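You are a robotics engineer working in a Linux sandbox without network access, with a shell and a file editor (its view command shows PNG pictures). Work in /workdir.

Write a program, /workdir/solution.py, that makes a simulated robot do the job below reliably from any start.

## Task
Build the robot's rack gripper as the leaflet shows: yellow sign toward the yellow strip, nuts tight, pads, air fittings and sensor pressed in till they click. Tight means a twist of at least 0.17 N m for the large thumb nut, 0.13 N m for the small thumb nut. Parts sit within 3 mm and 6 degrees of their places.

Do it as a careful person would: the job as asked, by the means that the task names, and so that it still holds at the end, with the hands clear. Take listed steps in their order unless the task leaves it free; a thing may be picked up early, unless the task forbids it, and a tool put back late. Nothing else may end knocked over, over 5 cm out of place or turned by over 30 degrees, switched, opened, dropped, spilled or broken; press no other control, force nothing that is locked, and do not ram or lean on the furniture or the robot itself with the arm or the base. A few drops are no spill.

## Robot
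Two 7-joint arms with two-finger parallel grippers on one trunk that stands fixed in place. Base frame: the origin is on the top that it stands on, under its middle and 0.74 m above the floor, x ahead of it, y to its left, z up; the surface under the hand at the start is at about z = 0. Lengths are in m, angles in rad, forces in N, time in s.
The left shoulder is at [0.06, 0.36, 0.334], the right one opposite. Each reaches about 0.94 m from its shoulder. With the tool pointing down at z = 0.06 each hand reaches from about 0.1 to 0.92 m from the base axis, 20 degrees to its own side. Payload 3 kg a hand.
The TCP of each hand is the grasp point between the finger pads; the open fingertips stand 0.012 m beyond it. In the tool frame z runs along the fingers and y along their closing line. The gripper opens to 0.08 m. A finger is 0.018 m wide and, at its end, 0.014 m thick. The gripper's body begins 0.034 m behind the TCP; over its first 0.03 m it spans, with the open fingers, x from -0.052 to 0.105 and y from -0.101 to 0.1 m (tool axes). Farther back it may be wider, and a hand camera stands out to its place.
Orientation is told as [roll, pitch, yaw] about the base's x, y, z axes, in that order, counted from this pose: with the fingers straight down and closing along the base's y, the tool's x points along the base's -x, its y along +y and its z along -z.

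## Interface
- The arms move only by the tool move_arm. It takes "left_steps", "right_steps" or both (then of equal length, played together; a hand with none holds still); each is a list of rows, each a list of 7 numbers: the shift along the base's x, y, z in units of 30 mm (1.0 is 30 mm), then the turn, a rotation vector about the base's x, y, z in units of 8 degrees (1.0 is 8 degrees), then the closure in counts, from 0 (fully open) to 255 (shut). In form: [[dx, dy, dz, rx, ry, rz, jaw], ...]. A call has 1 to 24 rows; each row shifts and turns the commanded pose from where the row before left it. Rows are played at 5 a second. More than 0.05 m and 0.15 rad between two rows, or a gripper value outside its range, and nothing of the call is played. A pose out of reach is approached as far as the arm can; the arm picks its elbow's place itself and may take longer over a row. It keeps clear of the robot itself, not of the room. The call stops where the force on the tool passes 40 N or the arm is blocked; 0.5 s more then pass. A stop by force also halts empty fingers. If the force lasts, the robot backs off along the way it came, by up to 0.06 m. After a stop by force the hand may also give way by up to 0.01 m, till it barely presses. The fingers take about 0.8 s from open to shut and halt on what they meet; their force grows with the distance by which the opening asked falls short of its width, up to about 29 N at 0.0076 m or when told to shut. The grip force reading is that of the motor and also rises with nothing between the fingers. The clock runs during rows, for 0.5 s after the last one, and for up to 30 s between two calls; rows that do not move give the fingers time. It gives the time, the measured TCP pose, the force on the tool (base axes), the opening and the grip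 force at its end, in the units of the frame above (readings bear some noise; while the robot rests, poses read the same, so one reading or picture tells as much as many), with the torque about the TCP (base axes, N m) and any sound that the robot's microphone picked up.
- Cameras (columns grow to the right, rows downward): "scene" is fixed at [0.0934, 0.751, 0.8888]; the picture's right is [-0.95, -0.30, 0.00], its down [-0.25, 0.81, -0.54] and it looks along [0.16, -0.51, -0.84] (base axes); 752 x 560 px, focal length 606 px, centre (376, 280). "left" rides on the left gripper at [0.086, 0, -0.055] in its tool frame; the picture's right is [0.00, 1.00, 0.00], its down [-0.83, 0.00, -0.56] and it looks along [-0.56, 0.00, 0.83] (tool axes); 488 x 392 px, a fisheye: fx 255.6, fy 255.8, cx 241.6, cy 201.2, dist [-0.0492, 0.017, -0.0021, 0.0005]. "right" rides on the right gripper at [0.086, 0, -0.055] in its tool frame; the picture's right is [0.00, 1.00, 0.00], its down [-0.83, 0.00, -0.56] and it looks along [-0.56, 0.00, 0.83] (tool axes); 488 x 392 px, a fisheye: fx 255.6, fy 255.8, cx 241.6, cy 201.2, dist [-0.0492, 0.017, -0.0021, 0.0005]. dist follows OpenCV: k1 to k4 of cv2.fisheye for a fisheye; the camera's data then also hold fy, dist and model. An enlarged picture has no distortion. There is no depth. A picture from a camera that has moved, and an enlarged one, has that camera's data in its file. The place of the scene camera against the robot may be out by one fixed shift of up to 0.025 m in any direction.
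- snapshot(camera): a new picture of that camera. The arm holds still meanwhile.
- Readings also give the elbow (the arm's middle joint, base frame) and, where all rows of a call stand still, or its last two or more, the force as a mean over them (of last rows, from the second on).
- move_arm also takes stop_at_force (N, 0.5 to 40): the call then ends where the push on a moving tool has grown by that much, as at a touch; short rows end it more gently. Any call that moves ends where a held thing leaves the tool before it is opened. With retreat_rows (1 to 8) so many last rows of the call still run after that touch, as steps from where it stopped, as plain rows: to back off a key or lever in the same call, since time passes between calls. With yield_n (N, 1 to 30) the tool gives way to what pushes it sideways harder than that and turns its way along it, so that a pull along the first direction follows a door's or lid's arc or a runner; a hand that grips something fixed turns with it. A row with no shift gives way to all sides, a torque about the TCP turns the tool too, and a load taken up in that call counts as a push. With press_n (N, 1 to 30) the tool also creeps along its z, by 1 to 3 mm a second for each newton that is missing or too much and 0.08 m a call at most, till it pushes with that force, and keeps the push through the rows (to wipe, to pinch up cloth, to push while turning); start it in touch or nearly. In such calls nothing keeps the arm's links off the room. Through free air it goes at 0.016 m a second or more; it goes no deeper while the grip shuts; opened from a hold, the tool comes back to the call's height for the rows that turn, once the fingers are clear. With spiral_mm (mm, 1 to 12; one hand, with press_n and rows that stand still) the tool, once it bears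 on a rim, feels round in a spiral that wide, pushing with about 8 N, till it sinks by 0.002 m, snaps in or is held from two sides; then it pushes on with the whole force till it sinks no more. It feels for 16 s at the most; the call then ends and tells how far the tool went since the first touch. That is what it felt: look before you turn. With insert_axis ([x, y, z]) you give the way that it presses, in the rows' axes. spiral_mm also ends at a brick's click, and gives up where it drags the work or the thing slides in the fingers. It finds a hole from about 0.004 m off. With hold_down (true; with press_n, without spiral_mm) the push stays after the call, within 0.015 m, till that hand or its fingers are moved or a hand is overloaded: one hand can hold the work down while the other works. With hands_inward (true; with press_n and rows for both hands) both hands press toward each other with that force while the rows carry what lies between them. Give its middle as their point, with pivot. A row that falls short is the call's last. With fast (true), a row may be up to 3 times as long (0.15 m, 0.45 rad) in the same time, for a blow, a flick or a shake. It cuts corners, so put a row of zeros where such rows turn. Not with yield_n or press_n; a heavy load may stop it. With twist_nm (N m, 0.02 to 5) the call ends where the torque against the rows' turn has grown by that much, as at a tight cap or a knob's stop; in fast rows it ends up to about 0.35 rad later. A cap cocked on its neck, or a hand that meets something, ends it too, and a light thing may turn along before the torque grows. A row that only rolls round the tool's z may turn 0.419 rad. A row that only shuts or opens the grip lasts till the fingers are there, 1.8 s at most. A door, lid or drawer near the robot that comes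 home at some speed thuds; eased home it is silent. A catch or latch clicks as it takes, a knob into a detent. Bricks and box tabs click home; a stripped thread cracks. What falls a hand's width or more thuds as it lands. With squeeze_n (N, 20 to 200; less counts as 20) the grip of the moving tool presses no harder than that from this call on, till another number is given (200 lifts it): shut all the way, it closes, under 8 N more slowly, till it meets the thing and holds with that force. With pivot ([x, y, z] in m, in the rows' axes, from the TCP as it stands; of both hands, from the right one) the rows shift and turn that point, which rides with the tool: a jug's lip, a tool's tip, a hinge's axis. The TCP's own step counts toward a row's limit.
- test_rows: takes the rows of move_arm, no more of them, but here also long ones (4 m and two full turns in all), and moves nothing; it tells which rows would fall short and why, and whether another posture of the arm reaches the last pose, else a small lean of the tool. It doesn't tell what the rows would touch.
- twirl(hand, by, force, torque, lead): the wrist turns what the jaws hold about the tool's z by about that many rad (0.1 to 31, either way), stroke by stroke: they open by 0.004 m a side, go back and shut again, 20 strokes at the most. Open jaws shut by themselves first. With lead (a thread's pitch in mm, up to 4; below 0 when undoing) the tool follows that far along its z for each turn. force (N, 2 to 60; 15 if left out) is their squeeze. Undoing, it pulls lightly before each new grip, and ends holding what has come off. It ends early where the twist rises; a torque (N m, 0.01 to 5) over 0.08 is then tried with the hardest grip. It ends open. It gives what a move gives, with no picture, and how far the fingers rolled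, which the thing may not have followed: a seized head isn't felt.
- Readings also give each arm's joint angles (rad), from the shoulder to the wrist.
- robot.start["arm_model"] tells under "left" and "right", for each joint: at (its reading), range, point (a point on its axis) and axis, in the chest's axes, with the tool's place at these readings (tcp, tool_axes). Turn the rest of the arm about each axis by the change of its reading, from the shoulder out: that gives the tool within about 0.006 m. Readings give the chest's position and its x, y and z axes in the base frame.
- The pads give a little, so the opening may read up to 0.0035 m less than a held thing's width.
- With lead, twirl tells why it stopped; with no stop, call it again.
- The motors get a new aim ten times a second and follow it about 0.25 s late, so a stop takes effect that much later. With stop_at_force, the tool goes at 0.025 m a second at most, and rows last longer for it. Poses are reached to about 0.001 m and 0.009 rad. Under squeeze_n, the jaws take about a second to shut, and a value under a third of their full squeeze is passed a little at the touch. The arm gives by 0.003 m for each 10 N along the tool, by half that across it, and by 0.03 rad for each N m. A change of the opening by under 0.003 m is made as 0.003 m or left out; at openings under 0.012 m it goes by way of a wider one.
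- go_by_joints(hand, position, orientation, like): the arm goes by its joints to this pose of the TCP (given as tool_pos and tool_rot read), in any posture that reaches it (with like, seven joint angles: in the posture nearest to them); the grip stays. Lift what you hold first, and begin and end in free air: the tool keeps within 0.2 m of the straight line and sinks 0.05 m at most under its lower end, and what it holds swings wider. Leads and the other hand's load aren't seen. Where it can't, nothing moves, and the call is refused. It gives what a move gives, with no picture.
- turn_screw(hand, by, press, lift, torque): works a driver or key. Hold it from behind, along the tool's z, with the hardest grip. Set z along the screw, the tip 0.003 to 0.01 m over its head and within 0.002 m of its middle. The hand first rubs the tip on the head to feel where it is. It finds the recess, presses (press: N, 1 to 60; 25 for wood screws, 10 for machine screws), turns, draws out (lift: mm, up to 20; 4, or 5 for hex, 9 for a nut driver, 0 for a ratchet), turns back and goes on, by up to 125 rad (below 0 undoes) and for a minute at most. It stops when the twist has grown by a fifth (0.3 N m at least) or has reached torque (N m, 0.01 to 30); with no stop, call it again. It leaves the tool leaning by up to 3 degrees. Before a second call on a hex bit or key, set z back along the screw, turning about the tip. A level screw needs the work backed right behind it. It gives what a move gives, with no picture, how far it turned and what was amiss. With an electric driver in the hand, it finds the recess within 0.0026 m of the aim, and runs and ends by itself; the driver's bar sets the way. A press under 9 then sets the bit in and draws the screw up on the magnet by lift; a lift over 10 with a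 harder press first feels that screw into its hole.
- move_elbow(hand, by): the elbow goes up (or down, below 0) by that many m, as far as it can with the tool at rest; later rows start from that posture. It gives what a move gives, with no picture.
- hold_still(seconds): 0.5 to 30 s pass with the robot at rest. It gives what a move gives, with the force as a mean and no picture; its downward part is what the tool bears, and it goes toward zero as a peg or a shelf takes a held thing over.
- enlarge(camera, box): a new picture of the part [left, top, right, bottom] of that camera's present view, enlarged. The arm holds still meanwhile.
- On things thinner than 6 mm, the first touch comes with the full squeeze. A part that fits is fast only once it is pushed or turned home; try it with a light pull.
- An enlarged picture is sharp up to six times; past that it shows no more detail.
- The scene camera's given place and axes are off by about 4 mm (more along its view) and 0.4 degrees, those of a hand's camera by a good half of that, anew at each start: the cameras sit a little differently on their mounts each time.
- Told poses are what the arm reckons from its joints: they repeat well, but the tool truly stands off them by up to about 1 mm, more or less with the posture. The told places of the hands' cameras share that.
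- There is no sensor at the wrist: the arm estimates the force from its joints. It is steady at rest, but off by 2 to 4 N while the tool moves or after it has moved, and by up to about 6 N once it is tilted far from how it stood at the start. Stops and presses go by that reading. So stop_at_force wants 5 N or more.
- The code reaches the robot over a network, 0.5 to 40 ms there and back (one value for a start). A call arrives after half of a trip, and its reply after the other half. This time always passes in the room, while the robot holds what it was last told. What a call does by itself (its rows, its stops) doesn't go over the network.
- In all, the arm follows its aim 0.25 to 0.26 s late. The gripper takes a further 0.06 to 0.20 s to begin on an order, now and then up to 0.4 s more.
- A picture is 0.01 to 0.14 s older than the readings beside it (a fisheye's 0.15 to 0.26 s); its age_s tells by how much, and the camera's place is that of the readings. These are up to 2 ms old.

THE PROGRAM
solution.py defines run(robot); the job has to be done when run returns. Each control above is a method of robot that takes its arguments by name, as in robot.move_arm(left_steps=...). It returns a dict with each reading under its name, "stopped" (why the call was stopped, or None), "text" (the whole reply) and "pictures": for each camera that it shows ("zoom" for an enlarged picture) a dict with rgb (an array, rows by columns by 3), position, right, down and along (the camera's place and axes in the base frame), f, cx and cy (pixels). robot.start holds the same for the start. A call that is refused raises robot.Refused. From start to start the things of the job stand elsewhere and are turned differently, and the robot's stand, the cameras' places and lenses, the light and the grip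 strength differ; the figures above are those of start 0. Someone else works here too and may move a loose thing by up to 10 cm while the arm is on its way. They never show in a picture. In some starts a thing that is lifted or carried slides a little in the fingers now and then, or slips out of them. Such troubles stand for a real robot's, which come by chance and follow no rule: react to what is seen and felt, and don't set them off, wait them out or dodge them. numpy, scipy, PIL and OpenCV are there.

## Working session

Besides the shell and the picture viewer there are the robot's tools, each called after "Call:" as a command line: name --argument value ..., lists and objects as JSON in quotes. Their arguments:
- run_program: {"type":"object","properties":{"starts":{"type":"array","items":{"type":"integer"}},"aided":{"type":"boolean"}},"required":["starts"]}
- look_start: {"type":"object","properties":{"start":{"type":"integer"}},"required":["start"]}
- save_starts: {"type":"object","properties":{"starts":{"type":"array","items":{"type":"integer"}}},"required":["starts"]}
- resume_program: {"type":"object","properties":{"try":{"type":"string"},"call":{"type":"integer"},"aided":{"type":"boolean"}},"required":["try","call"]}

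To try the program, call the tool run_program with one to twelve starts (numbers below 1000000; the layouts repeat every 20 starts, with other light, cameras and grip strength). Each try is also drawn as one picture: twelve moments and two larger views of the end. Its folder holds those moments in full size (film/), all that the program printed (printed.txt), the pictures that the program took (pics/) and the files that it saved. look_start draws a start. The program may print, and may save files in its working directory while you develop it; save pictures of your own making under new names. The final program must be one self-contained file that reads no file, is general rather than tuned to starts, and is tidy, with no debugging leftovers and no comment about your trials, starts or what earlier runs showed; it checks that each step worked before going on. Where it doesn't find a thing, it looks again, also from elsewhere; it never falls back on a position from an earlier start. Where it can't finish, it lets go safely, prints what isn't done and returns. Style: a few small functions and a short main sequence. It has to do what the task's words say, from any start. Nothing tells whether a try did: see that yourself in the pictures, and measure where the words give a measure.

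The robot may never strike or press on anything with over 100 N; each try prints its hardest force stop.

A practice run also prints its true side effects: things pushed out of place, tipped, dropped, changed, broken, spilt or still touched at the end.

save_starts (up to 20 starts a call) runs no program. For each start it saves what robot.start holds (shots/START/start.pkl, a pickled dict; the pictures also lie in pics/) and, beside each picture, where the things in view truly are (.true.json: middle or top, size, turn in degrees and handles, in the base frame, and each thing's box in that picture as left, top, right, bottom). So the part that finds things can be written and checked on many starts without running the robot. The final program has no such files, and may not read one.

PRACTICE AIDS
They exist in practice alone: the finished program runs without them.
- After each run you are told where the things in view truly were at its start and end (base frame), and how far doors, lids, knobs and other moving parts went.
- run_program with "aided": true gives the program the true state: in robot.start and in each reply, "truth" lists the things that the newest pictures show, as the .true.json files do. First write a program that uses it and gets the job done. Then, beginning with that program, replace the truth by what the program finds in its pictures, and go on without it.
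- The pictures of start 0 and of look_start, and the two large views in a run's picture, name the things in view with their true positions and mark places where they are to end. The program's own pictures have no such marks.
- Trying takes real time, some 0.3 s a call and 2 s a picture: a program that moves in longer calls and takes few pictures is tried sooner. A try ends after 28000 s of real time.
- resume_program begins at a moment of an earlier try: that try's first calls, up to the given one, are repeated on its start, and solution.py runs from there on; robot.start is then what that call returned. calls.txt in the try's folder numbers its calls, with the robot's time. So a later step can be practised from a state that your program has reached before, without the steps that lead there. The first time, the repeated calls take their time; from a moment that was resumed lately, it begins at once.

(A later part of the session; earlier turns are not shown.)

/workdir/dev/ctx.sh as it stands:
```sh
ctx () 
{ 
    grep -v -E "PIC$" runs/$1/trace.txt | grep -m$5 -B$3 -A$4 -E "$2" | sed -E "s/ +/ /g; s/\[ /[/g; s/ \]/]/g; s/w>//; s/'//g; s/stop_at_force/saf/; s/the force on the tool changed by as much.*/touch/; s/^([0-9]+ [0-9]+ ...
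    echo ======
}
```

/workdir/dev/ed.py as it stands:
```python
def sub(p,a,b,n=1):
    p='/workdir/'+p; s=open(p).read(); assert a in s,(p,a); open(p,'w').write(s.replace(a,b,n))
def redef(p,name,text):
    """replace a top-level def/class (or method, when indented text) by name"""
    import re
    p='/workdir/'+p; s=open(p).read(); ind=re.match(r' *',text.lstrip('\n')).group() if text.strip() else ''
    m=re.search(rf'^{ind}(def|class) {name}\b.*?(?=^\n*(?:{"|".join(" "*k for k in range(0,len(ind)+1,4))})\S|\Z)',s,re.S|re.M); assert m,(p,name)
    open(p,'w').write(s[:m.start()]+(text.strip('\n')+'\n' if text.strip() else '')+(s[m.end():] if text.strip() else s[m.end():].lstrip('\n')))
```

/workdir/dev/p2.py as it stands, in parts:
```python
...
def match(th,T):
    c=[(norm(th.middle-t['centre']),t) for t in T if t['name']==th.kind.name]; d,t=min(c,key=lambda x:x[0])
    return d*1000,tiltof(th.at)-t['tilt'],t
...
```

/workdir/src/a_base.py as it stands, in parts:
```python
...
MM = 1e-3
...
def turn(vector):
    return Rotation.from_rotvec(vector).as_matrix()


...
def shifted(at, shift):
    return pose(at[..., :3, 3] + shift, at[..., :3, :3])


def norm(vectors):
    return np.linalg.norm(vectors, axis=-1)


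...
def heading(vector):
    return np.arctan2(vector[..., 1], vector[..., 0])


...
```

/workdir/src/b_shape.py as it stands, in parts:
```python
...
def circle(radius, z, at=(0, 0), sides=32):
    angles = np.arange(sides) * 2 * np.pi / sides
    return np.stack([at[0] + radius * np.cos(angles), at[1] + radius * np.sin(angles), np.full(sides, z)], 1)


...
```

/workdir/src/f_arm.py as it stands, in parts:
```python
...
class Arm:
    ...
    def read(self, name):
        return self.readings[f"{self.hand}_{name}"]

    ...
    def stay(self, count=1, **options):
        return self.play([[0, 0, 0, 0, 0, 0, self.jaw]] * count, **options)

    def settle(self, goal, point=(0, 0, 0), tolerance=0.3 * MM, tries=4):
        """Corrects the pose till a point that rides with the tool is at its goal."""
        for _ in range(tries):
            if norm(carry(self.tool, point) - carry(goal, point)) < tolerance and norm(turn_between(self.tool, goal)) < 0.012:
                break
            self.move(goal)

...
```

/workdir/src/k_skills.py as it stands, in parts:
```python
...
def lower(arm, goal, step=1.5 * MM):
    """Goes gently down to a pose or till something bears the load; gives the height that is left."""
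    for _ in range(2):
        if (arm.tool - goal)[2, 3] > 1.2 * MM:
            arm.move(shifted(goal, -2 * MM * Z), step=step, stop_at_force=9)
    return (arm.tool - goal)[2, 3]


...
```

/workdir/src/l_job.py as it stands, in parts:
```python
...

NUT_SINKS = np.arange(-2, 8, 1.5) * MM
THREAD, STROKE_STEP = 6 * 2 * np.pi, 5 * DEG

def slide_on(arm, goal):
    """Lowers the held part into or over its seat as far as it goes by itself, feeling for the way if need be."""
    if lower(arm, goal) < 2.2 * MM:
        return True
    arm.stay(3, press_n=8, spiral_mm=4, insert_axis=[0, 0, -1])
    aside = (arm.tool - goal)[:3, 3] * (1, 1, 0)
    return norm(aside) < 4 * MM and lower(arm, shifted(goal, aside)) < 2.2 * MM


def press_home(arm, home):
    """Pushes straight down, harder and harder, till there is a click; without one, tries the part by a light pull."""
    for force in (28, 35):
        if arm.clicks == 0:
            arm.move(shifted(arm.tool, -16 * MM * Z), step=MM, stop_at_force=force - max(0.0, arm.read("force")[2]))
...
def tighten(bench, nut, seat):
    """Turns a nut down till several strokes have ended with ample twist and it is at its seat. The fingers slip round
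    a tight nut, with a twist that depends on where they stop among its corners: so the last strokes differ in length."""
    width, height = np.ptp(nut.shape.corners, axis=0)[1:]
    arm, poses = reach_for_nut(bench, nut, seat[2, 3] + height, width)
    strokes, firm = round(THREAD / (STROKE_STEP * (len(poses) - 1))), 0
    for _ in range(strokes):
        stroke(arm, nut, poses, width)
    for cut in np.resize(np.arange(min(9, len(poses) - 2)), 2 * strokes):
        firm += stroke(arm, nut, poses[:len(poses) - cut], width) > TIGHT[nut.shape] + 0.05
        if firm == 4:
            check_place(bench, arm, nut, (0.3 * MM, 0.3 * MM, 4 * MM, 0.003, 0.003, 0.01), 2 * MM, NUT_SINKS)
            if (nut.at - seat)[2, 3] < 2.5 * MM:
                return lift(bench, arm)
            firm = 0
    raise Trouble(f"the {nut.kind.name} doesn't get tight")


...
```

```bash
cd /workdir && cat > /tmp/q.py <<'E'
import re,glob,numpy as np
for d in sorted(glob.glob('runs/026_*')):
    rows=[]
    for l in open(d+'/trace.txt'):
        if l.startswith('== stroke_arc'): rows=[]
        if l.startswith('== stroke cpu'): tw=float(l.split()[-1])
        if l.startswith('   nutyaw'):
            w=l.split(); rows.append((None if w[1]=='None' else float(w[1]),int(w[2]),tw))
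        if l.startswith('PROFILE FWD'):
            out=[]
            for (a,_,_),(b,arc,tw) in zip(rows,rows[1:]): out.append('?' if a is None or b is None else f'{(a-b+180)%360-180:.0f}/{arc}:{100*tw:.0f}')
            print(d[-1],l.split()[2],len(rows),' '.join(out[-17:]))
E
python3 /tmp/q.py
```

```text
2 large 35 115/110:-8 81/110:14 1/110:45 1/105:12 0/100:-7 1/95:-22 1/90:28 0/85:22 1/80:41 0/75:20 0/70:12 0/110:8 1/105:3 1/100:-38 0/95:6 0/90:18 0/85:35
2 large 74 30/35:1 37/35:-5 36/35:-2 35/35:1 27/35:-2 37/35:-4 30/30:7 12/25:22 0/20:-2 2/15:7 1/10:20 6/35:29 2/30:-2 4/25:7 6/20:29 3/15:42 0/10:49
2 small 33 89/95:7 90/95:5 90/95:6 90/95:9 90/95:-1 89/95:3 91/95:-7 90/95:2 38/90:21 0/85:5 0/80:-19 0/75:4 1/70:4 0/65:8 0/60:33 0/55:35 1/95:36
2 small 28 89/100:0 92/100:-9 90/100:4 89/100:4 91/100:-2 89/100:-1 91/100:1 89/100:3 91/100:-1 89/100:0 90/100:5 91/100:0 84/95:2 24/90:21 0/85:22 0/80:28 1/75:20
3 large 36 80/80:-12 76/80:0 80/80:4 81/80:-8 80/80:-5 78/80:-17 83/80:-6 81/80:15 46/80:39 1/75:37 1/70:-4 1/65:-9 0/60:-8 1/55:9 0/50:23 0/45:18 0/40:38
3 large 55 46/45:-2 44/45:-6 45/45:-7 44/45:-1 46/45:4 45/45:-13 44/45:-2 46/45:8 44/45:1 45/45:-1 42/45:29 6/40:3 3/35:13 1/30:25 1/25:31 0/20:21 0/15:47
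3 small 34 89/100:-1 90/100:-2 90/100:-7 90/100:-1 89/100:0 91/100:-1 84/95:6 26/90:12 1/85:23 0/80:33 0/75:-3 0/70:-4 0/65:-6 0/60:2 1/100:12 0/95:22 0/90:19
3 small 35 90/100:-1 89/100:-1 90/100:-1 91/100:-2 89/100:-1 84/95:11 25/90:9 0/85:20 0/80:21 1/75:11 0/70:-7 0/65:2 0/60:-3 0/100:15 1/95:13 0/90:21 0/85:25
6 large 33 83/85:-9 89/85:-3 90/85:3 90/85:0 87/85:-4 91/85:18 89/85:13 90/85:-3 91/85:-1 42/85:33 1/80:2 0/75:-9 1/70:9 1/65:5 0/60:32 0/55:42 1/50:25
6 large 70 35/35:-3 35/35:-12 35/35:-3 37/35:12 36/35:-7 36/35:6 34/35:3 32/35:-1 36/35:7 25/35:18 17/30:64 0/25:16 0/20:5 0/15:11 0/10:25 2/35:54 0/30:28
6 small 32 90/100:-1 90/100:-1 90/100:2 90/100:-1 91/100:-10 97/100:3 100/100:-2 101/100:2 87/95:19 0/90:29 1/85:20 0/80:1 0/75:-3 0/70:-12 0/65:-13 1/60:0 0/100:24
6 small 43 0/80:10 0/75:-22 0/70:-15 0/65:-5 0/60:-2 0/55:8 1/95:22 0/90:38 1/85:27 0/80:3 0/75:-24 0/70:-2 0/65:5 0/60:5 1/55:17 0/95:1 1/90:30
7 large 33 85/85:0 82/85:-2 88/85:6 89/85:-1 86/85:-2 87/85:1 85/85:-5 86/85:9 84/85:15 30/85:1 2/80:11 0/75:14 1/70:11 0/65:36 1/60:45 0/55:44 0/50:26
7 large 56 45/45:-2 45/45:1 45/45:-2 45/45:-1 45/45:1 45/45:-2 45/45:-3 45/45:-2 45/45:5 41/45:46 1/40:-12 0/35:-14 1/30:17 0/25:11 1/20:27 1/15:26 0/10:45
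7 small 36 90/100:0 91/100:-6 90/100:-1 90/100:-3 82/95:21 14/90:-3 1/85:9 0/80:11 0/75:20 0/70:19 0/65:12 0/60:-13 1/100:-5 0/95:1 0/90:5 0/85:14 1/80:23
7 small 55 1/65:2 0/60:-16 0/100:-3 0/95:-1 0/90:-6 0/85:18 0/80:17 1/75:17 0/70:24 0/65:-19 0/60:-7 0/100:-9 0/95:3 1/90:-6 0/85:10 0/80:12 0/75:27
9 large 32 90/85:1 90/85:8 90/85:-2 90/85:-5 90/85:0 90/85:-5 90/85:-1 92/85:6 88/85:3 50/85:-11 5/85:-12 1/80:-1 0/75:24 1/70:19 1/65:44 0/60:42 0/55:29
9 large 56 45/45:1 45/45:8 45/45:-6 45/45:-8 45/45:-3 45/45:-4 45/45:2 45/45:6 45/45:-2 42/45:52 2/40:-7 1/35:18 0/30:17 0/25:13 1/20:39 0/15:43 0/10:34
9 small 42 0/85:11 0/80:11 1/75:-20 0/70:-2 0/65:-14 0/60:-2 0/55:9 0/95:5 1/90:30 0/85:29 0/80:-1 0/75:-16 0/70:-26 0/65:-1 1/60:9 0/55:24 0/95:20
9 small 44 0/75:16 1/70:13 0/65:15 0/60:-4 0/100:-3 0/95:1 0/90:13 0/85:12 1/80:12 0/75:19 0/70:36 0/65:1 0/60:-17 0/100:10 1/95:-11 0/90:6 0/85:23
```

```bash
cd /workdir && sed -i 's/TIGHT\[nut.shape\] + 0.05/TIGHT[nut.shape] + 0.03/' src/l_job.py; . dev/ctx.sh; ctx 026_start2 "recover.*onto its seat" 62 3 1 185;  ctx 026_start2 "recover.*can't be reached" 8 0 1 200; grep -h "STOP" runs/026_start3/trace.txt | grep -v "changed by" | cut -c1-250
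```

```text
 check_place v60 green air fitting d [0.9 0.7 0.] [-0.1 -1.1 0.4] z 6.6 0.84 true[-0.9 0.3 0.1] tilt91
 way [76]
233 516s come_down>move r 11 {saf: 12} [429.2 -299.8 16.2] y-0 t[0 44] F [-0.9 1. -0.4] Tz -0.03 gap 28.3 
234 518s grip>stay r 1 [429.3 -299.7 16.3] y-0 t[0 44] F [-0.9 1.2 -0.1] Tz -0.05 gap 11.9 
235 519s lift>move r 6 [429.5 -299.5 46.2] y-0 t[0 44] F [-0.2 -0.1 -2.1] Tz -0.13 gap 11.9 
 check_hold v61 green air fitting d [-0.5 -0.3 -0.6] [-0.1 -1.9 -0.9] z 35.3 0.87 0.43 0.4 0.87 0.87 0.86 0.87 true[-0.6 -0.1 0.8] tilt91
238 525s travel>follomove r 24 [357.1 238. 104.1] y127 t[-1 -43] F [0.5 1. -3.1] Tz 0.08 gap 11.9 q[0.2 0.9 0.9 1.9 0.3 0.4 -1.7] 
 check_work v62 work d [-0.5 -0.8 -0.2] [0. 0. -0.1] z -0.5 0.72 true[0. 0.3 1.] tilt0
240 528s line_up>move r 12 {saf: 15} [356.1 237.5 69.6] y127 t[0 -43] F [0. 1.6 -2.1] Tz 0.18 gap 11.8 
 check_hold v63 green air fitting d [0.3 -0.5 -0.7] [0.7 0.9 0.] z 42.0 0.79 0.36 0.37 0.79 0.78 0.38 0.78 true[0. 0.9 0.5] tilt3
 check_work v63 work d [0.5 -0.2 0.1] [0. 0. -0.3] z -0.4 0.79 true[-0.5 0.4 0.9] tilt0
242 531s line_up>move r 5 {saf: 15} [356.7 236.6 64.5] y127 t[-1 -42] F [0.4 1.2 -2.3] Tz 0.1 gap 11.8 
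 check_hold v64 green air fitting d [0.4 -0.1 -0.6] [-0.1 -0.1 -0.] z 36.9 0.79 0.79 0.33 0.79 0.73 0.37 0.79 true[-0.9 0.6 0.6] tilt4
 check_work v64 work d [-0. -0. -0.1] [0. 0. -0.1] z -0.5 0.78 true[-0.5 0.4 1.] tilt0
244 533s settle>move r 4 [357.5 237. 62.5] y127 t[-1 -42] F [-0.6 1.5 -1.8] Tz 0.07 gap 11.8 
245 534s settle>move r 4 [356.2 237.6 63.4] y127 t[-1 -42] F [0.8 2.1 -2.4] Tz 0.19 gap 11.8 
246 536s settle>move r 4 [357.4 236.9 62.5] y127 t[-1 -42] F [0.7 1. -2.9] Tz 0.14 gap 11.8 
247 537s settle>move r 4 [356.8 237.2 63.1] y127 t[-1 -42] F [0.6 1. -1.2] Tz 0.07 gap 11.8 
248 539s lower>move r 11 {saf: 9} [356.9 237. 61.6] y127 t[-1 -42] F [-0.1 1.2 0.1] Tz -0.01 gap 11.8 STOP touch
249 540s lower>move r 10 {saf: 9} [356.8 236.7 61.5] y127 t[-1 -42] F [-0.2 1.7 -1.4] Tz 0.07 gap 11.8 STOP touch
250 557s slide_on>stay r 3 {press_n: 8, spiral_mm: 4, insert_axis: [0, 0, -1]} [357.1 235.9 58.7] y127 t[-1 -42] F [-3.4 0. 5.4] Tz 0.03 gap 11.1 the right tool went since the first tou
251 558s lower>move r 8 {saf: 9} [357.9 235.1 58.6] y128 t[-1 -42] F [0.6 0.8 0.] Tz 0.03 gap 11.1 STOP touch
252 560s lower>move r 8 {saf: 9} [358. 234.9 58.5] y127 t[-1 -42] F [0.3 1.8 0.8] Tz -0.03 gap 11.2 STOP touch
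253 561s put_on>move r 5 [357.8 235.9 68.5] y128 t[-1 -42] F [0.8 1.5 -4.3] Tz 0.11 gap 11.2 
255 563s travel>follomove r 4 [356.8 237.1 101.3] y127 t[-1 -42] F [0.1 0.9 -4.2] Tz -0.07 gap 11.2 q[0.2 0.9 0.9 1.9 0.2 0.4 -1.6] 
 check_work v65 work d [-0.5 0.1 -0.2] [0. 0. 0.4] z -0.7 0.72 true[0. 0.3 1.2] tilt0
257 566s line_up>move r 11 {saf: 15} [356.8 238.3 70.2] y127 t[-1 -42] F [-0.3 2.4 -2.8] Tz 0.09 gap 11.2 
 check_hold v66 green air fitting d [0.2 -0.6 0.7] [1.2 0.5 -0.1] z 43.9 0.61 0.61 0.61 0.66 0.19 0.18 0.41 true[-2.8 3.3 1.6] tilt9
 check_work v66 work d [0.4 -0. 0.3] [0. 0. -0.3] z -0.4 0.79 true[-0.4 0.4 0.9] tilt0
259 568s line_up>move r 5 {saf: 15} [356.2 237.1 62.8] y127 t[-1 -41] F [0. 0.6 -1.6] Tz -0.07 gap 11.2 
 check_hold v67 green air fitting d [0.7 -0.5 -0.1] [2.9 2.1 -0.1] z 36.7 0.51 0.44 0.37 0.6 0.51 0.22 0.51 true[-2.8 3.7 0.8] tilt8
 check_work v67 work d [0.3 0. -0.1] [0. 0. -0.1] z -0.5 0.78 true[-0.6 0.3 1.] tilt0
261 570s line_up>move r 4 {saf: 15} [356.7 237.3 63.7] y127 t[0 -37] F [-1. 1.1 -0.9] Tz 0.15 gap 11.2 
 check_hold v68 green air fitting d [0.8 -0.1 -0.6] [-0.2 0.5 -0.] z 36.9 0.63 0.6 0.38 0.62 0.28 0.28 0.52 true[-2.8 3.6 0.6] tilt4
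 check_work v68 work d [-0. 0.1 -0.] [0. 0. -0.] z -0.5 0.79 true[-0.6 0.3 1.] tilt0
263 573s settle>move r 4 [356.4 238.4 61.4] y127 t[-1 -37] F [-0.4 1.8 -1.4] Tz -0.08 gap 11.2 
264 574s settle>move r 4 [356.5 238.4 62.4] y127 t[-1 -37] F [-0.7 1.6 -1.9] Tz 0.0 gap 11.2 
265 575s settle>move r 4 [356.4 238.5 62.4] y127 t[-1 -37] F [-0.8 1. -2.1] Tz -0.04 gap 11.2 
266 577s settle>move r 4 [356.7 237.4 62.5] y127 t[-1 -37] F [-0.4 1.5 -2.5] Tz 0.02 gap 11.2 
267 578s lower>move r 11 {saf: 9} [357. 237.4 60.] y127 t[-1 -37] F [1.2 1.1 -1.2] Tz 0.1 gap 11.2 STOP touch
268 580s lower>move r 9 {saf: 9} [357. 237.4 60.] y127 t[-1 -37] F [0.1 1.2 -1.2] Tz 0.11 gap 11.2 STOP touch
269 587s slide_on>stay r 3 {press_n: 8, spiral_mm: 4, insert_axis: [0, 0, -1]} [358.8 234.1 51.4] y127 t[-1 -37] F [0.1 2.9 -0.7] Tz 0.1 gap 11.0 the right tool went since the first tou
270 588s put_on>move r 6 [358.3 234. 66.5] y127 t[-1 -37] F [0.8 2.1 -2.3] Tz 0.15 gap 11.0 
272 590s travel>follomove r 4 [356.5 238.5 93.7] y127 t[-1 -37] F [0.4 1.3 -2.9] Tz -0.03 gap 11.0 q[0.3 0.9 0.8 1.9 0.2 0.4 -1.5] 
 check_work v69 work d [-0.6 -0. -0.1] [0. 0. 0.4] z -0.6 0.72 true[0. 0.3 1.1] tilt0
274 592s line_up>move r 10 {saf: 15} [356.2 238.6 69.4] y127 t[-1 -37] F [0.1 2.2 -1.5] Tz 0.08 gap 11.0 
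 check_hold v70 green air fitting d [0.5 -0.1 -0.1] [-4.8 -3.8 -0.2] z 43.4 0.59 0.59 0.6 0.6 0.24 0.21 0.57 true[-3. 4.4 1.2] tilt3
 check_work v70 work d [0.5 0.1 0.4] [0. 0. -0.3] z -0.2 0.78 true[-0.4 0.2 0.7] tilt0
276 595s line_up>move r 5 {saf: 15} [356.6 237.6 62.5] y127 t[0 -43] F [0.3 2.1 -1.6] Tz 0.19 gap 11.0 
 check_hold v71 green air fitting d [0.4 -0.2 -0.5] [1. 0.8 -0.] z 37.1 0.6 0.59 0.39 0.61 0.24 0.21 0.58 true[-3. 3.9 2.4] tilt9
 check_work v71 work d [0.1 -0.2 -0.4] [0. 0. -0.1] z -0.6 0.79 true[-0.6 0.4 1.1] tilt0
278 597s line_up>move r 4 {saf: 15} [356.8 236.9 61.8] y127 t[-1 -42] F [1. 0.7 -1.9] Tz 0.15 gap 11.0 
 check_hold v72 green air fitting d [0.4 -0.2 0.1] [4.3 3.1 -0.1] z 37.1 0.65 0.65 0.38 0.65 0.57 0.21 0.59 true[-3.2 4.6 1.5] tilt8
 check_work v72 work d [-0.2 0.1 0.3] [0. 0. 0.] z -0.3 0.77 true[-0.4 0.3 0.8] tilt0
280 600s settle>move r 4 [356.7 238.5 61.2] y127 t[0 -37] F [0.4 1.1 -2.2] Tz 0.05 gap 11.0 
281 601s settle>move r 4 [356.7 237.5 61.4] y126 t[0 -36] F [1. 2.2 -2.9] Tz 0.17 gap 11.0 
282 602s settle>move r 4 [355.4 238. 61.1] y126 t[-1 -36] F [1.2 2.2 -1.8] Tz 0.15 gap 11.0 
283 604s settle>move r 4 [356.7 238.3 61.2] y127 t[0 -37] F [0.2 3.2 -1.7] Tz 0.11 gap 11.0 
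284 605s lower>move r 11 {saf: 9} [356.4 238.7 59.] y127 t[0 -37] F [2. 1.8 -0.5] Tz 0.26 gap 11.0 STOP touch
285 607s lower>move r 9 {saf: 9} [356.6 238. 59.] y126 t[0 -37] F [0.1 2.1 -0.7] Tz 0.23 gap 11.0 STOP touch
286 621s slide_on>stay r 3 {press_n: 8, spiral_mm: 4, insert_axis: [0, 0, -1]} [351.8 242.1 48.9] y125 t[0 -36] F [-1. 2.2 -0.2] Tz 0.01 gap 10.9 the right tool went since the first tou
287 622s put_on>move r 6 [351.7 241.9 66.2] y125 t[0 -36] F [-1.4 2.7 -4.6] Tz -0.03 gap 10.9 
#### recover Trouble("the green air fitting doesnt go onto its seat") rss 562 wall 830
288 624s lift>move l 4 [250.6 680. 419.4] y45 t[-1 0] F [0. 0.7 -0.5] Tz -0.04 gap 80.0 
289 625s grip>stay l 1 [250.6 680. 419.4] y45 t[-1 0] F [0.1 0.7 -0.5] Tz -0.03 gap 40.0 
290 627s lift>move r 6 [351.8 242.3 96.3] y125 t[0 -36] F [-1.3 -0.1 -1.4] Tz -0.16 gap 10.9 
======
== next_move cpu 16.5 gripper body left cost 2.20 w44/60 pick [311.2 502.2 42.1] y111 t[0 0] place [310.2 193.5 63.5] y-173 t[0 0]
415 860s grip>stay l 1 [310.2 191.5 68.3] y-82 t[0 4] F [-0.3 2.2 -0.1] Tz 0.01 gap 59.6 
417 866s travel>follomove l 24 [335.7 451.2 110.5] y76 t[0 1] F [0.5 2.8 -0.1] Tz 0.07 gap 59.6 q[0.3 -0.3 -0.9 3. -0.6 0.4 1.4] 
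418 868s travel>follomove l 9 [310.9 502.4 92.] y111 t[0 0] F [-0.1 -0.9 0.8] Tz 0.04 gap 59.6 q[0.3 -0.2 -1. 3. -0.6 0.3 1.8] 
 check_place v96 gripper body d [0.7 -0.4 0.4] [-0. 0.1 -0.2] z 11.5 0.87 true[0.1 1.2 0.] tilt0
 way [400, 351]
420 870s come_down>move l 16 {saf: 12} [311.3 502.9 69.8] y111 t[0 0] F [0.9 -0.6 1.6] Tz 0.0 gap 59.6 left hand out of reach, approached as far as the arm can: row 7 (row 7: the arm would meet the ro
421 874s come_down>move l 17 {saf: 12} [311.3 503. 69.8] y111 t[0 0] F [0.7 -0.6 1.7] Tz 0.01 gap 59.6 
#### recover Missing("the gripper body cant be reached as it lies") rss 785 wall 1164
======
912 1359s take>shut_on>grip>stay r 1  [306.   60.7  35.7] y98 t[-1 -1] F [-0.2  0.9 -1.7] Tz 0.09 gap 5.5   STOP the force on the tool passed its limit at 40 N (the readings are from 
1441 2128s mount>put_on>slide_on>stay r 3 {'press_n': 8, 'spiral_mm': 4, 'insert_axis': [0, 0, -1]} [272.6 150.5 118.5] y88 t[ 0 -1] F [ 0.2  1.7 -0.3] Tz -0.01 gap 12.6  the right tool went since the first touch: [-0.0001, -0.0019, -0.0147] STOP it 
1508 2239s mount>put_on>slide_on>stay r 3 {'press_n': 8, 'spiral_mm': 4, 'insert_axis': [0, 0, -1]} [382.3 148.5 118.4] y89 t[-1 -1] F [-1.4  1.2  1.6] Tz 0.05 gap 12.5  the right tool went since the first touch: [0.0007, -0.0013, -0.0147] STOP it sa
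```

```bash
cd /workdir && cat > dev/puts.py <<'E'
import re,glob,sys,numpy as np
np.set_printoptions(precision=1,suppress=True,linewidth=200,floatmode='fixed')
rows=[]
for d in sorted(sum((glob.glob(f'/workdir/runs/{r}_*') for r in sys.argv[1:]),[])):
    kind=None; cur=None; prev=None
    for l in open(d+'/trace.txt'):
        if l.startswith('#### fasten'): kind=l[12:l.index(' rss')]
        m=re.match(r'\d+ \d+s (\S+) ([lr]) \S+ (\{.*?\})? ?\[(.*?)\] y(-?\d+) t\[(.*?)\] F \[(.*?)\]',l)
        if not m: continue
        st=m[1]; p=np.array(m[4].split(),float); yaw=np.radians(float(m[5]))
        if ('slide_on' in st or 'press_home' in st):
            if cur is None: cur=dict(run=d.split('/')[-1][1:].replace('_start','.'),kind=kind,hand=m[2],p0=prev,yaw=yaw,tilt=m[6].split()[1],ev='')
            cur['p1']=p; cur['ev']+=('S' if 'spiral' in l else 'P' if 'press_home' in st else 'l')+('!' if 'snap' in l or 'click' in l else '')
        elif cur:
            cur['ok']='let_go' in st; rows.append(cur); cur=None
        prev=p
for k in sorted({r['kind'] for r in rows}):
    R=[r for r in rows if r['kind']==k]; print('##',k,len(R),'spiral',sum('S' in r['ev'] for r in R),'failed',sum(not r['ok'] for r in R))
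    out=[]
    for r in R:
        d=r['p1']-r['p0']; c,s=np.cos(r['yaw']),np.sin(r['yaw'])
        if 'S' in r['ev'] or not r['ok'] or '-a' in sys.argv or ('P' in r['ev'] and '!' not in r['ev']): out.append(f"{r['run']}{r['hand']} t{r['tilt']} {r['ev']}{'' if r['ok'] else ' FAIL'} {np.array([c*d[0]+s*d[1],-s*d[0]+c*d[1],d[2]])}")
    print('   '+' | '.join(out))
E
python3 dev/puts.py 025 026
```

```text
## adapter plate 10 spiral 1 failed 0
   26.6l t0 llS [ -1.5   0.2 -28.4]
## finger pad 22 spiral 9 failed 3
   25.12r t1 llSP! [  0.6   0.9 -18.2] | 25.4r t0 llSP! [ -0.7  -0.5 -17.0] | 25.4r t-2 llSP! [ -1.7  -0.2 -17.8] | 25.8r t-1 llSP! [ -1.0   0.4 -17.4] | 25.8r t0 llSll FAIL [ 1.4  1.0 -1.5] | 25.8r t0 llSll FAIL [ 1.1  0.2 -1.4] | 25.8r t1 llSll FAIL [ 2.3  1.1 -1.0] | 26.3r t-1 llSP! [ -0.7  -0.2 -16.7] | 26.3r t-1 llSP! [ -0.7  -0.1 -17.0]
## green air fitting 14 spiral 10 failed 4
   25.1r t-40 llSP! [ -3.0   0.1 -10.7] | 25.12r t-41 llSP! [  1.0  -0.8 -10.3] | 25.8r t-45 llSP! [ -2.8  -0.1 -11.0] | 26.2r t-42 llSll FAIL [-2.6  0.4 -4.6] | 26.2r t-37 llS FAIL [ -3.9   0.3 -11.1] | 26.2r t-37 llS FAIL [  6.0   1.6 -12.3] | 26.6r t-43 llSPP! [  0.7   0.0 -10.1] | 26.7l t-46 llSP! [  1.0   0.3 -11.6] | 26.9r t-43 llSll FAIL [ 1.0  1.0 -2.1] | 26.9r t-40 llSP! [ -1.9   0.0 -10.2]
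## gripper body 10 spiral 0 failed 0
   
## gripper finger 20 spiral 0 failed 0
   
## large thumb nut 20 spiral 0 failed 0
   
## rack sensor 10 spiral 2 failed 0
   26.2r t0 llSPP! [  0.4   0.5 -10.9] | 26.9r t0 llSP! [ -1.3  -0.7 -10.4]
## red air fitting 10 spiral 1 failed 0
   26.6r t-43 llSP! [  0.0  -0.0 -10.4]
## small thumb nut 20 spiral 1 failed 0
   25.8l t-20 llS [ 1.5 -0.1 -8.9]
```

```bash
cd /workdir && cat > /tmp/p.py <<'E'
import re,glob,sys,numpy as np
np.set_printoptions(precision=1,suppress=True,linewidth=200,floatmode='fixed',sign=' ')
for kind in ('red air','green air'):
  for d in sorted(glob.glob('/workdir/runs/02[56]_*')):
    L=open(d+'/trace.txt').read().split('\n'); on=False; out=[]; done=False
    for l in L:
        if l.startswith('#### fasten'): on=kind in l
        if not on: continue
        if l.startswith('== next_move'):
            out=[]; m=re.search(r'pick .* y(-?\d+) t\[(.*?)\] place .* y(-?\d+) t\[(.*?)\]',l); yaw=np.radians(float(m[1])); head=f'{d[-9:]} p{m[2].split()[1]}/{m[4].split()[1]}'
        m=re.match(r'\d+ \d+s \S+ [lr] .*? y(-?\d+) t\[(.*?)\] .*gap (\S+)',l)
        if m: yaw=np.radians(float(m[1])); tilt=m[2].split()[1]; gap=m[3]
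        R=np.array([[np.cos(yaw),np.sin(yaw),0],[-np.sin(yaw),np.cos(yaw),0],[0,0,1]]) if 'yaw' in dir() else None
        m=re.match(r'   check_(hold|place) v\d+ .* d \[(.*?)\] \[(.*?)\] z \S+ (.*) true\[(.*?)\] tilt(\d+)',l)
        if m: e=R@np.array(m[5].split(),float); out.append(f"{m[1][0]}:t{tilt} r{(R@np.array(m[3].split(),float))[1]:+.1f} T{m[6]} {max(map(float,m[4].split())):.2f}")
        m=re.match(r'   check_work v\d+ .* true\[(.*?)\]',l)
        if m and out: rel=e-R@np.array(m[1].split(),float)
        if 'slide_on' in l and not done: done=True; nxt=L[L.index(l):L.index(l)+3]; print(kind[0],head,'gap',gap,' | '.join(out),'rel',rel,'SPIRAL' if any('spiral' in x for x in nxt) else '')
E
python3 /tmp/p.py
```

```text
r 25_start1 p44/-45 gap 11.7 p:t45 r-0.5 T91 0.87 | h:t44 r-0.9 T90 0.90 | h:t-44 r-0.9 T2 0.84 | h:t-44 r-0.1 T3 0.84 rel [-0.0  0.6 -0.4] 
r 5_start12 p45/-45 gap 11.8 p:t45 r+0.6 T92 0.82 | h:t45 r+0.3 T92 0.91 | h:t-45 r+0.0 T1 0.85 | h:t-46 r+0.3 T1 0.80 rel [-1.1 -0.2 -0.8] 
r 25_start4 p45/-45 gap 12.2 p:t45 r-0.7 T91 0.44 | h:t44 r+1.6 T92 0.87 | h:t-47 r+0.7 T1 0.83 | h:t-47 r-0.1 T0 0.79 rel [-0.5  0.3 -1.0] 
r 25_start5 p45/-45 gap 12.3 p:t45 r-1.1 T91 0.81 | h:t44 r+0.7 T91 0.90 | h:t-45 r-0.2 T1 0.82 | h:t-45 r-0.1 T1 0.80 rel [ 0.8  0.3 -1.0] 
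r 25_start8 p45/-45 gap 12.5 p:t45 r+0.7 T92 0.83 | h:t46 r+1.6 T93 0.90 | h:t-46 r-0.1 T1 0.82 | h:t-47 r-0.5 T0 0.82 rel [ 0.1  0.2 -0.6] 
r 26_start2 p45/-45 gap 11.8 p:t45 r+1.3 T92 0.83 | h:t46 r-1.2 T92 0.88 | h:t-44 r+1.2 T2 0.81 | h:t-45 r-0.2 T1 0.83 rel [ 0.1  0.7 -1.0] 
r 26_start3 p45/-45 gap 12.6 p:t45 r+0.9 T92 0.83 | h:t45 r+0.1 T92 0.89 | h:t-45 r+0.8 T2 0.83 | h:t-47 r-0.2 T1 0.80 rel [-0.1 -0.8 -1.0] 
r 26_start6 p45/-45 gap 11.7 p:t45 r+0.9 T92 0.85 | h:t46 r-1.4 T92 0.91 | h:t-44 r-0.6 T2 0.84 | h:t-43 r+0.0 T3 0.84 rel [ 0.5  0.3 -1.0] SPIRAL
r 26_start7 p45/-45 gap 12.2 p:t45 r-0.5 T92 0.85 | h:t44 r+2.4 T93 0.85 | h:t-47 r-0.0 T1 0.79 | h:t-47 r-0.1 T1 0.80 rel [ 0.4  0.2 -1.0] 
r 26_start9 p45/-45 gap 12.0 p:t45 r-0.2 T92 0.84 | h:t45 r+1.7 T93 0.86 | h:t-47 r+0.1 T1 0.83 | h:t-47 r+0.0 T1 0.83 rel [-0.4  0.1 -0.4] 
g 25_start1 p45/-45 gap 11.7 p:t45 r+0.4 T92 0.80 | h:t45 r-2.0 T92 0.91 | h:t-43 r-1.3 T0 0.82 | h:t-42 r-1.6 T1 0.84 rel [ 2.1  0.8 -1.3] SPIRAL
g 5_start12 p50/-40 gap 12.3 p:t50 r+0.9 T92 0.83 | h:t51 r+0.9 T93 0.88 | h:t-41 r+1.0 T1 0.83 | h:t-42 r-1.1 T0 0.79 rel [-1.3 -0.6 -0.3] SPIRAL
g 25_start4 p50/-40 gap 12.2 p:t50 r+1.1 T92 0.83 | h:t51 r-0.5 T93 0.90 | h:t-40 r+1.3 T2 0.75 | h:t-41 r-0.8 T1 0.67 rel [-0.7 -0.6 -1.2] 
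g 25_start5 p45/-45 gap 12.3 p:t45 r-1.0 T92 0.77 | h:t44 r+2.6 T92 0.87 | h:t-47 r+0.1 T1 0.77 | h:t-47 r-0.4 T1 0.77 | h:t-47 r+0.3 T1 0.76 rel [ 2.0 -0.3 -0.5] 
g 25_start8 p45/-45 gap 12.2 p:t45 r-1.2 T92 0.44 | h:t44 r+1.5 T92 0.88 | h:t-46 r-0.9 T1 0.80 | h:t-45 r+0.0 T1 0.79 | h:t-45 r-0.2 T1 0.78 rel [ 0.9  0.2 -1.3] SPIRAL
g 26_start2 p45/-45 gap 11.8 p:t45 r-1.1 T91 0.84 | h:t44 r-1.9 T91 0.87 | h:t-43 r-1.1 T3 0.79 | h:t-42 r+0.1 T4 0.79 rel [ 0.4  0.2 -0.4] SPIRAL
g 26_start3 p45/-45 gap 11.9 p:t45 r-0.1 T92 0.74 | h:t45 r-1.5 T93 0.89 | h:t-44 r+2.2 T4 0.79 | h:t-46 r+0.6 T2 0.76 rel [ 0.2  0.1 -0.9] 
g 26_start6 p45/-45 gap 11.7 p:t45 r+0.5 T92 0.82 | h:t46 r-0.9 T92 0.92 | h:t-44 r-0.7 T2 0.80 | h:t-43 r+0.2 T2 0.79 rel [-0.8 -0.3 -0.9] SPIRAL
g 26_start7 p45/-45 gap 12.6 p:t45 r+0.1 T92 0.83 | h:t45 r+1.9 T92 0.83 | h:t-47 r-0.5 T0 0.73 | h:t-47 r-0.1 T0 0.71 rel [-0.9  0.4 -1.0] SPIRAL
g 26_start9 p45/-45 gap 11.8 p:t45 r+0.1 T92 0.83 | h:t45 r-1.7 T92 0.87 | h:t-43 r+0.2 T4 0.78 | h:t-43 r-0.2 T4 0.82 rel [-0.4  0.0 -0.9] SPIRAL
```

```bash
cd /workdir && python3 - <<'E'
import sys; sys.path.insert(0,'dev')
from ed import *
redef('src/l_job.py','slide_on','''
def slide_on(arm, goal):
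    """Lowers the held part into or over its seat as far as it goes by itself. If it is stopped short, tries it again
    at places close by, and at last feels for the way."""
    start = arm.tool
    for aside in PECKS @ turn(Z * heading(start[:, 0])).T:
        arm.settle(shifted(start, aside), tolerance=0.5 * MM, tries=2)
        if lower(arm, shifted(goal, aside)) < 2.2 * MM:
            return True
    arm.stay(3, press_n=8, spiral_mm=4, insert_axis=[0, 0, -1])
    aside = (arm.tool - goal)[:3, 3] * (1, 1, 0)
    return norm(aside) < 4 * MM and lower(arm, shifted(goal, aside)) < 2.2 * MM
''')
sub('src/l_job.py','NUT_SINKS = ','PECKS = np.vstack([0 * X, circle(1.5, 0, sides=6)[[3, 0, 2, 5, 4, 1]] * MM, 0 * X])\nNUT_SINKS = ')
E
. dev/ctx.sh; ctx 026_start3 "passed its limit" 12 8 1 185; grep -h "   way" runs/026_*/trace.txt | sort | uniq | awk '{print $2,$3}' | tr -d '[],' | awk 'NF==2{print $2-$1, $1}' | sort -n | tail -25 | tr '\n' ';'; grep -h -B1 "   way" runs/026_*/trace.txt | grep -A1 "gripper body" | grep way; grep -h "^####" runs/026_start6/trace.txt | cut -c1-80
```

```text
900 1346s lower>move r 19 {saf: 9} [269. 153. 109.] y90 t[0 1] F [0.6 -0.9 0.1] Tz -0.09 gap 5.5 STOP touch
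901 1347s grip>stay r 1 [268.9 153. 108.9] y90 t[0 1] F [0.8 -0.2 -0.7] Tz -0.08 gap 22.6 
902 1348s lift>move r 6 [269. 153.2 138.6] y90 t[0 1] F [-0.6 0. -1.1] Tz 0.01 gap 22.6 
 check_place v104 gripper finger d [-0.1 0.2 0.3] [-0.1 0. -0.1] z 71.5 0.76 true[0.3 0.4 -0.] tilt0
#### fasten gripper finger rss 712 wall 1919
== next_move cpu 1.0 gripper finger right cost 1.74 w6/16 pick [306. 63.4 36.] y98 t[0 -3] place [560. -222.2 40.9] y90 t[0 -40]
906 1351s grip>stay r 1 [269. 153.2 138.6] y90 t[0 1] F [-0.7 -0.1 -1.1] Tz 0.02 gap 15.5 
908 1353s travel>follomove r 9 [305.2 63.3 75.7] y99 t[0 -3] F [0.1 1. -1.1] Tz 0.17 gap 15.5 q[0.5 0.4 0.5 2.4 -0.4 0.4 -0.4] 
 check_place v105 gripper finger d [-0.5 -2.6 -0.3] [-2.7 -0.6 0.1] z 10.0 0.78 true[0.2 1.5 -0.] tilt55
 way [79, -23]
910 1357s come_down>move r 14 {saf: 12} [305.9 61.3 35.9] y99 t[0 -1] F [0.8 1.8 -0.2] Tz 0.2 gap 15.6 
911 1358s settle>move r 4 [305.8 61.2 35.7] y99 t[-1 -1] F [-0.6 1.2 2.6] Tz 0.23 gap 15.5 
912 1359s grip>stay r 1 [306. 60.7 35.7] y98 t[-1 -1] F [-0.2 0.9 -1.7] Tz 0.09 gap 5.5 STOP the force on the tool passed its limit at 40 N (the readings are from 
913 1361s lift>move r 6 [306.3 61.1 65.6] y98 t[0 -1] F [-1. 1.2 -2.6] Tz 0.05 gap 5.3 
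 check_hold v106 gripper finger d [-0.1 -0.1 -0.9] [6. 1. 0.7] z 37.0 0.67 0.46 0.46 0.76 0.72 0.74 0.43 true[0.5 1.1 -1.] tilt55
916 1367s travel>follomove r 23 [559.9 -221.2 66.5] y89 t[0 -34] F [0.5 0.9 -0.5] Tz 0.29 gap 5.3 q[0. 0.4 0.2 2.3 1.1 0.6 -2.4] 
 check_hold v107 gripper finger d [-0.4 0.1 -1.1] [0.7 0.2 0.1] z 27.3 0.59 0.34 0.51 0.59 0.53 0.58 0.51 true[0.4 2.6 0.5] tilt22
918 1369s set_down>move r 5 [559.3 -222.3 49.5] y89 t[0 -33] F [0.2 0.2 -0.4] Tz 0.13 gap 5.3 
919 1371s lower>move r 10 {saf: 9} [560.7 -221.7 42.] y89 t[0 -33] F [-1.7 0.5 5.4] Tz 0.2 gap 5.3 
920 1373s grip>stay r 1 [560.6 -222. 41.9] y89 t[0 -33] F [-0.5 0.3 -0.4] Tz 0.19 gap 22.3 
921 1374s lift>move r 6 [560.1 -221.4 69.8] y89 t[0 -33] F [0. 0.1 -2.2] Tz 0.23 gap 22.3 
======
-35 301;-28 41;-28 46;-27 105;-27 97;-26 66;-25 114;-18 61;-16 56;-15 61;-15 62;-15 64;-14 55;-8 13;-3 75;-1 83;0 75;0 77;0 79;0 80;0 81;0 82;0 83;0 84;0 85;   way [400, 351]
   way [379, 315]
   way [352, 303]
   way [461, 388]
   way [431, 374]
   way [326, 280]
   way [301, 266]
#### fasten red air fitting rss 561 wall 562
#### fasten green air fitting rss 561 wall 662
#### fasten rack sensor rss 561 wall 770
#### fasten adapter plate rss 561 wall 821
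#### fasten gripper body rss 561 wall 891
#### fasten large thumb nut rss 689 wall 1048
#### fasten large thumb nut rss 689 wall 1424
#### fasten gripper finger rss 689 wall 2016
#### fasten gripper finger rss 689 wall 2076
#### fasten small thumb nut rss 689 wall 2128
#### fasten small thumb nut rss 689 wall 2508
#### fasten finger pad rss 689 wall 2905
#### fasten finger pad rss 689 wall 3040
```

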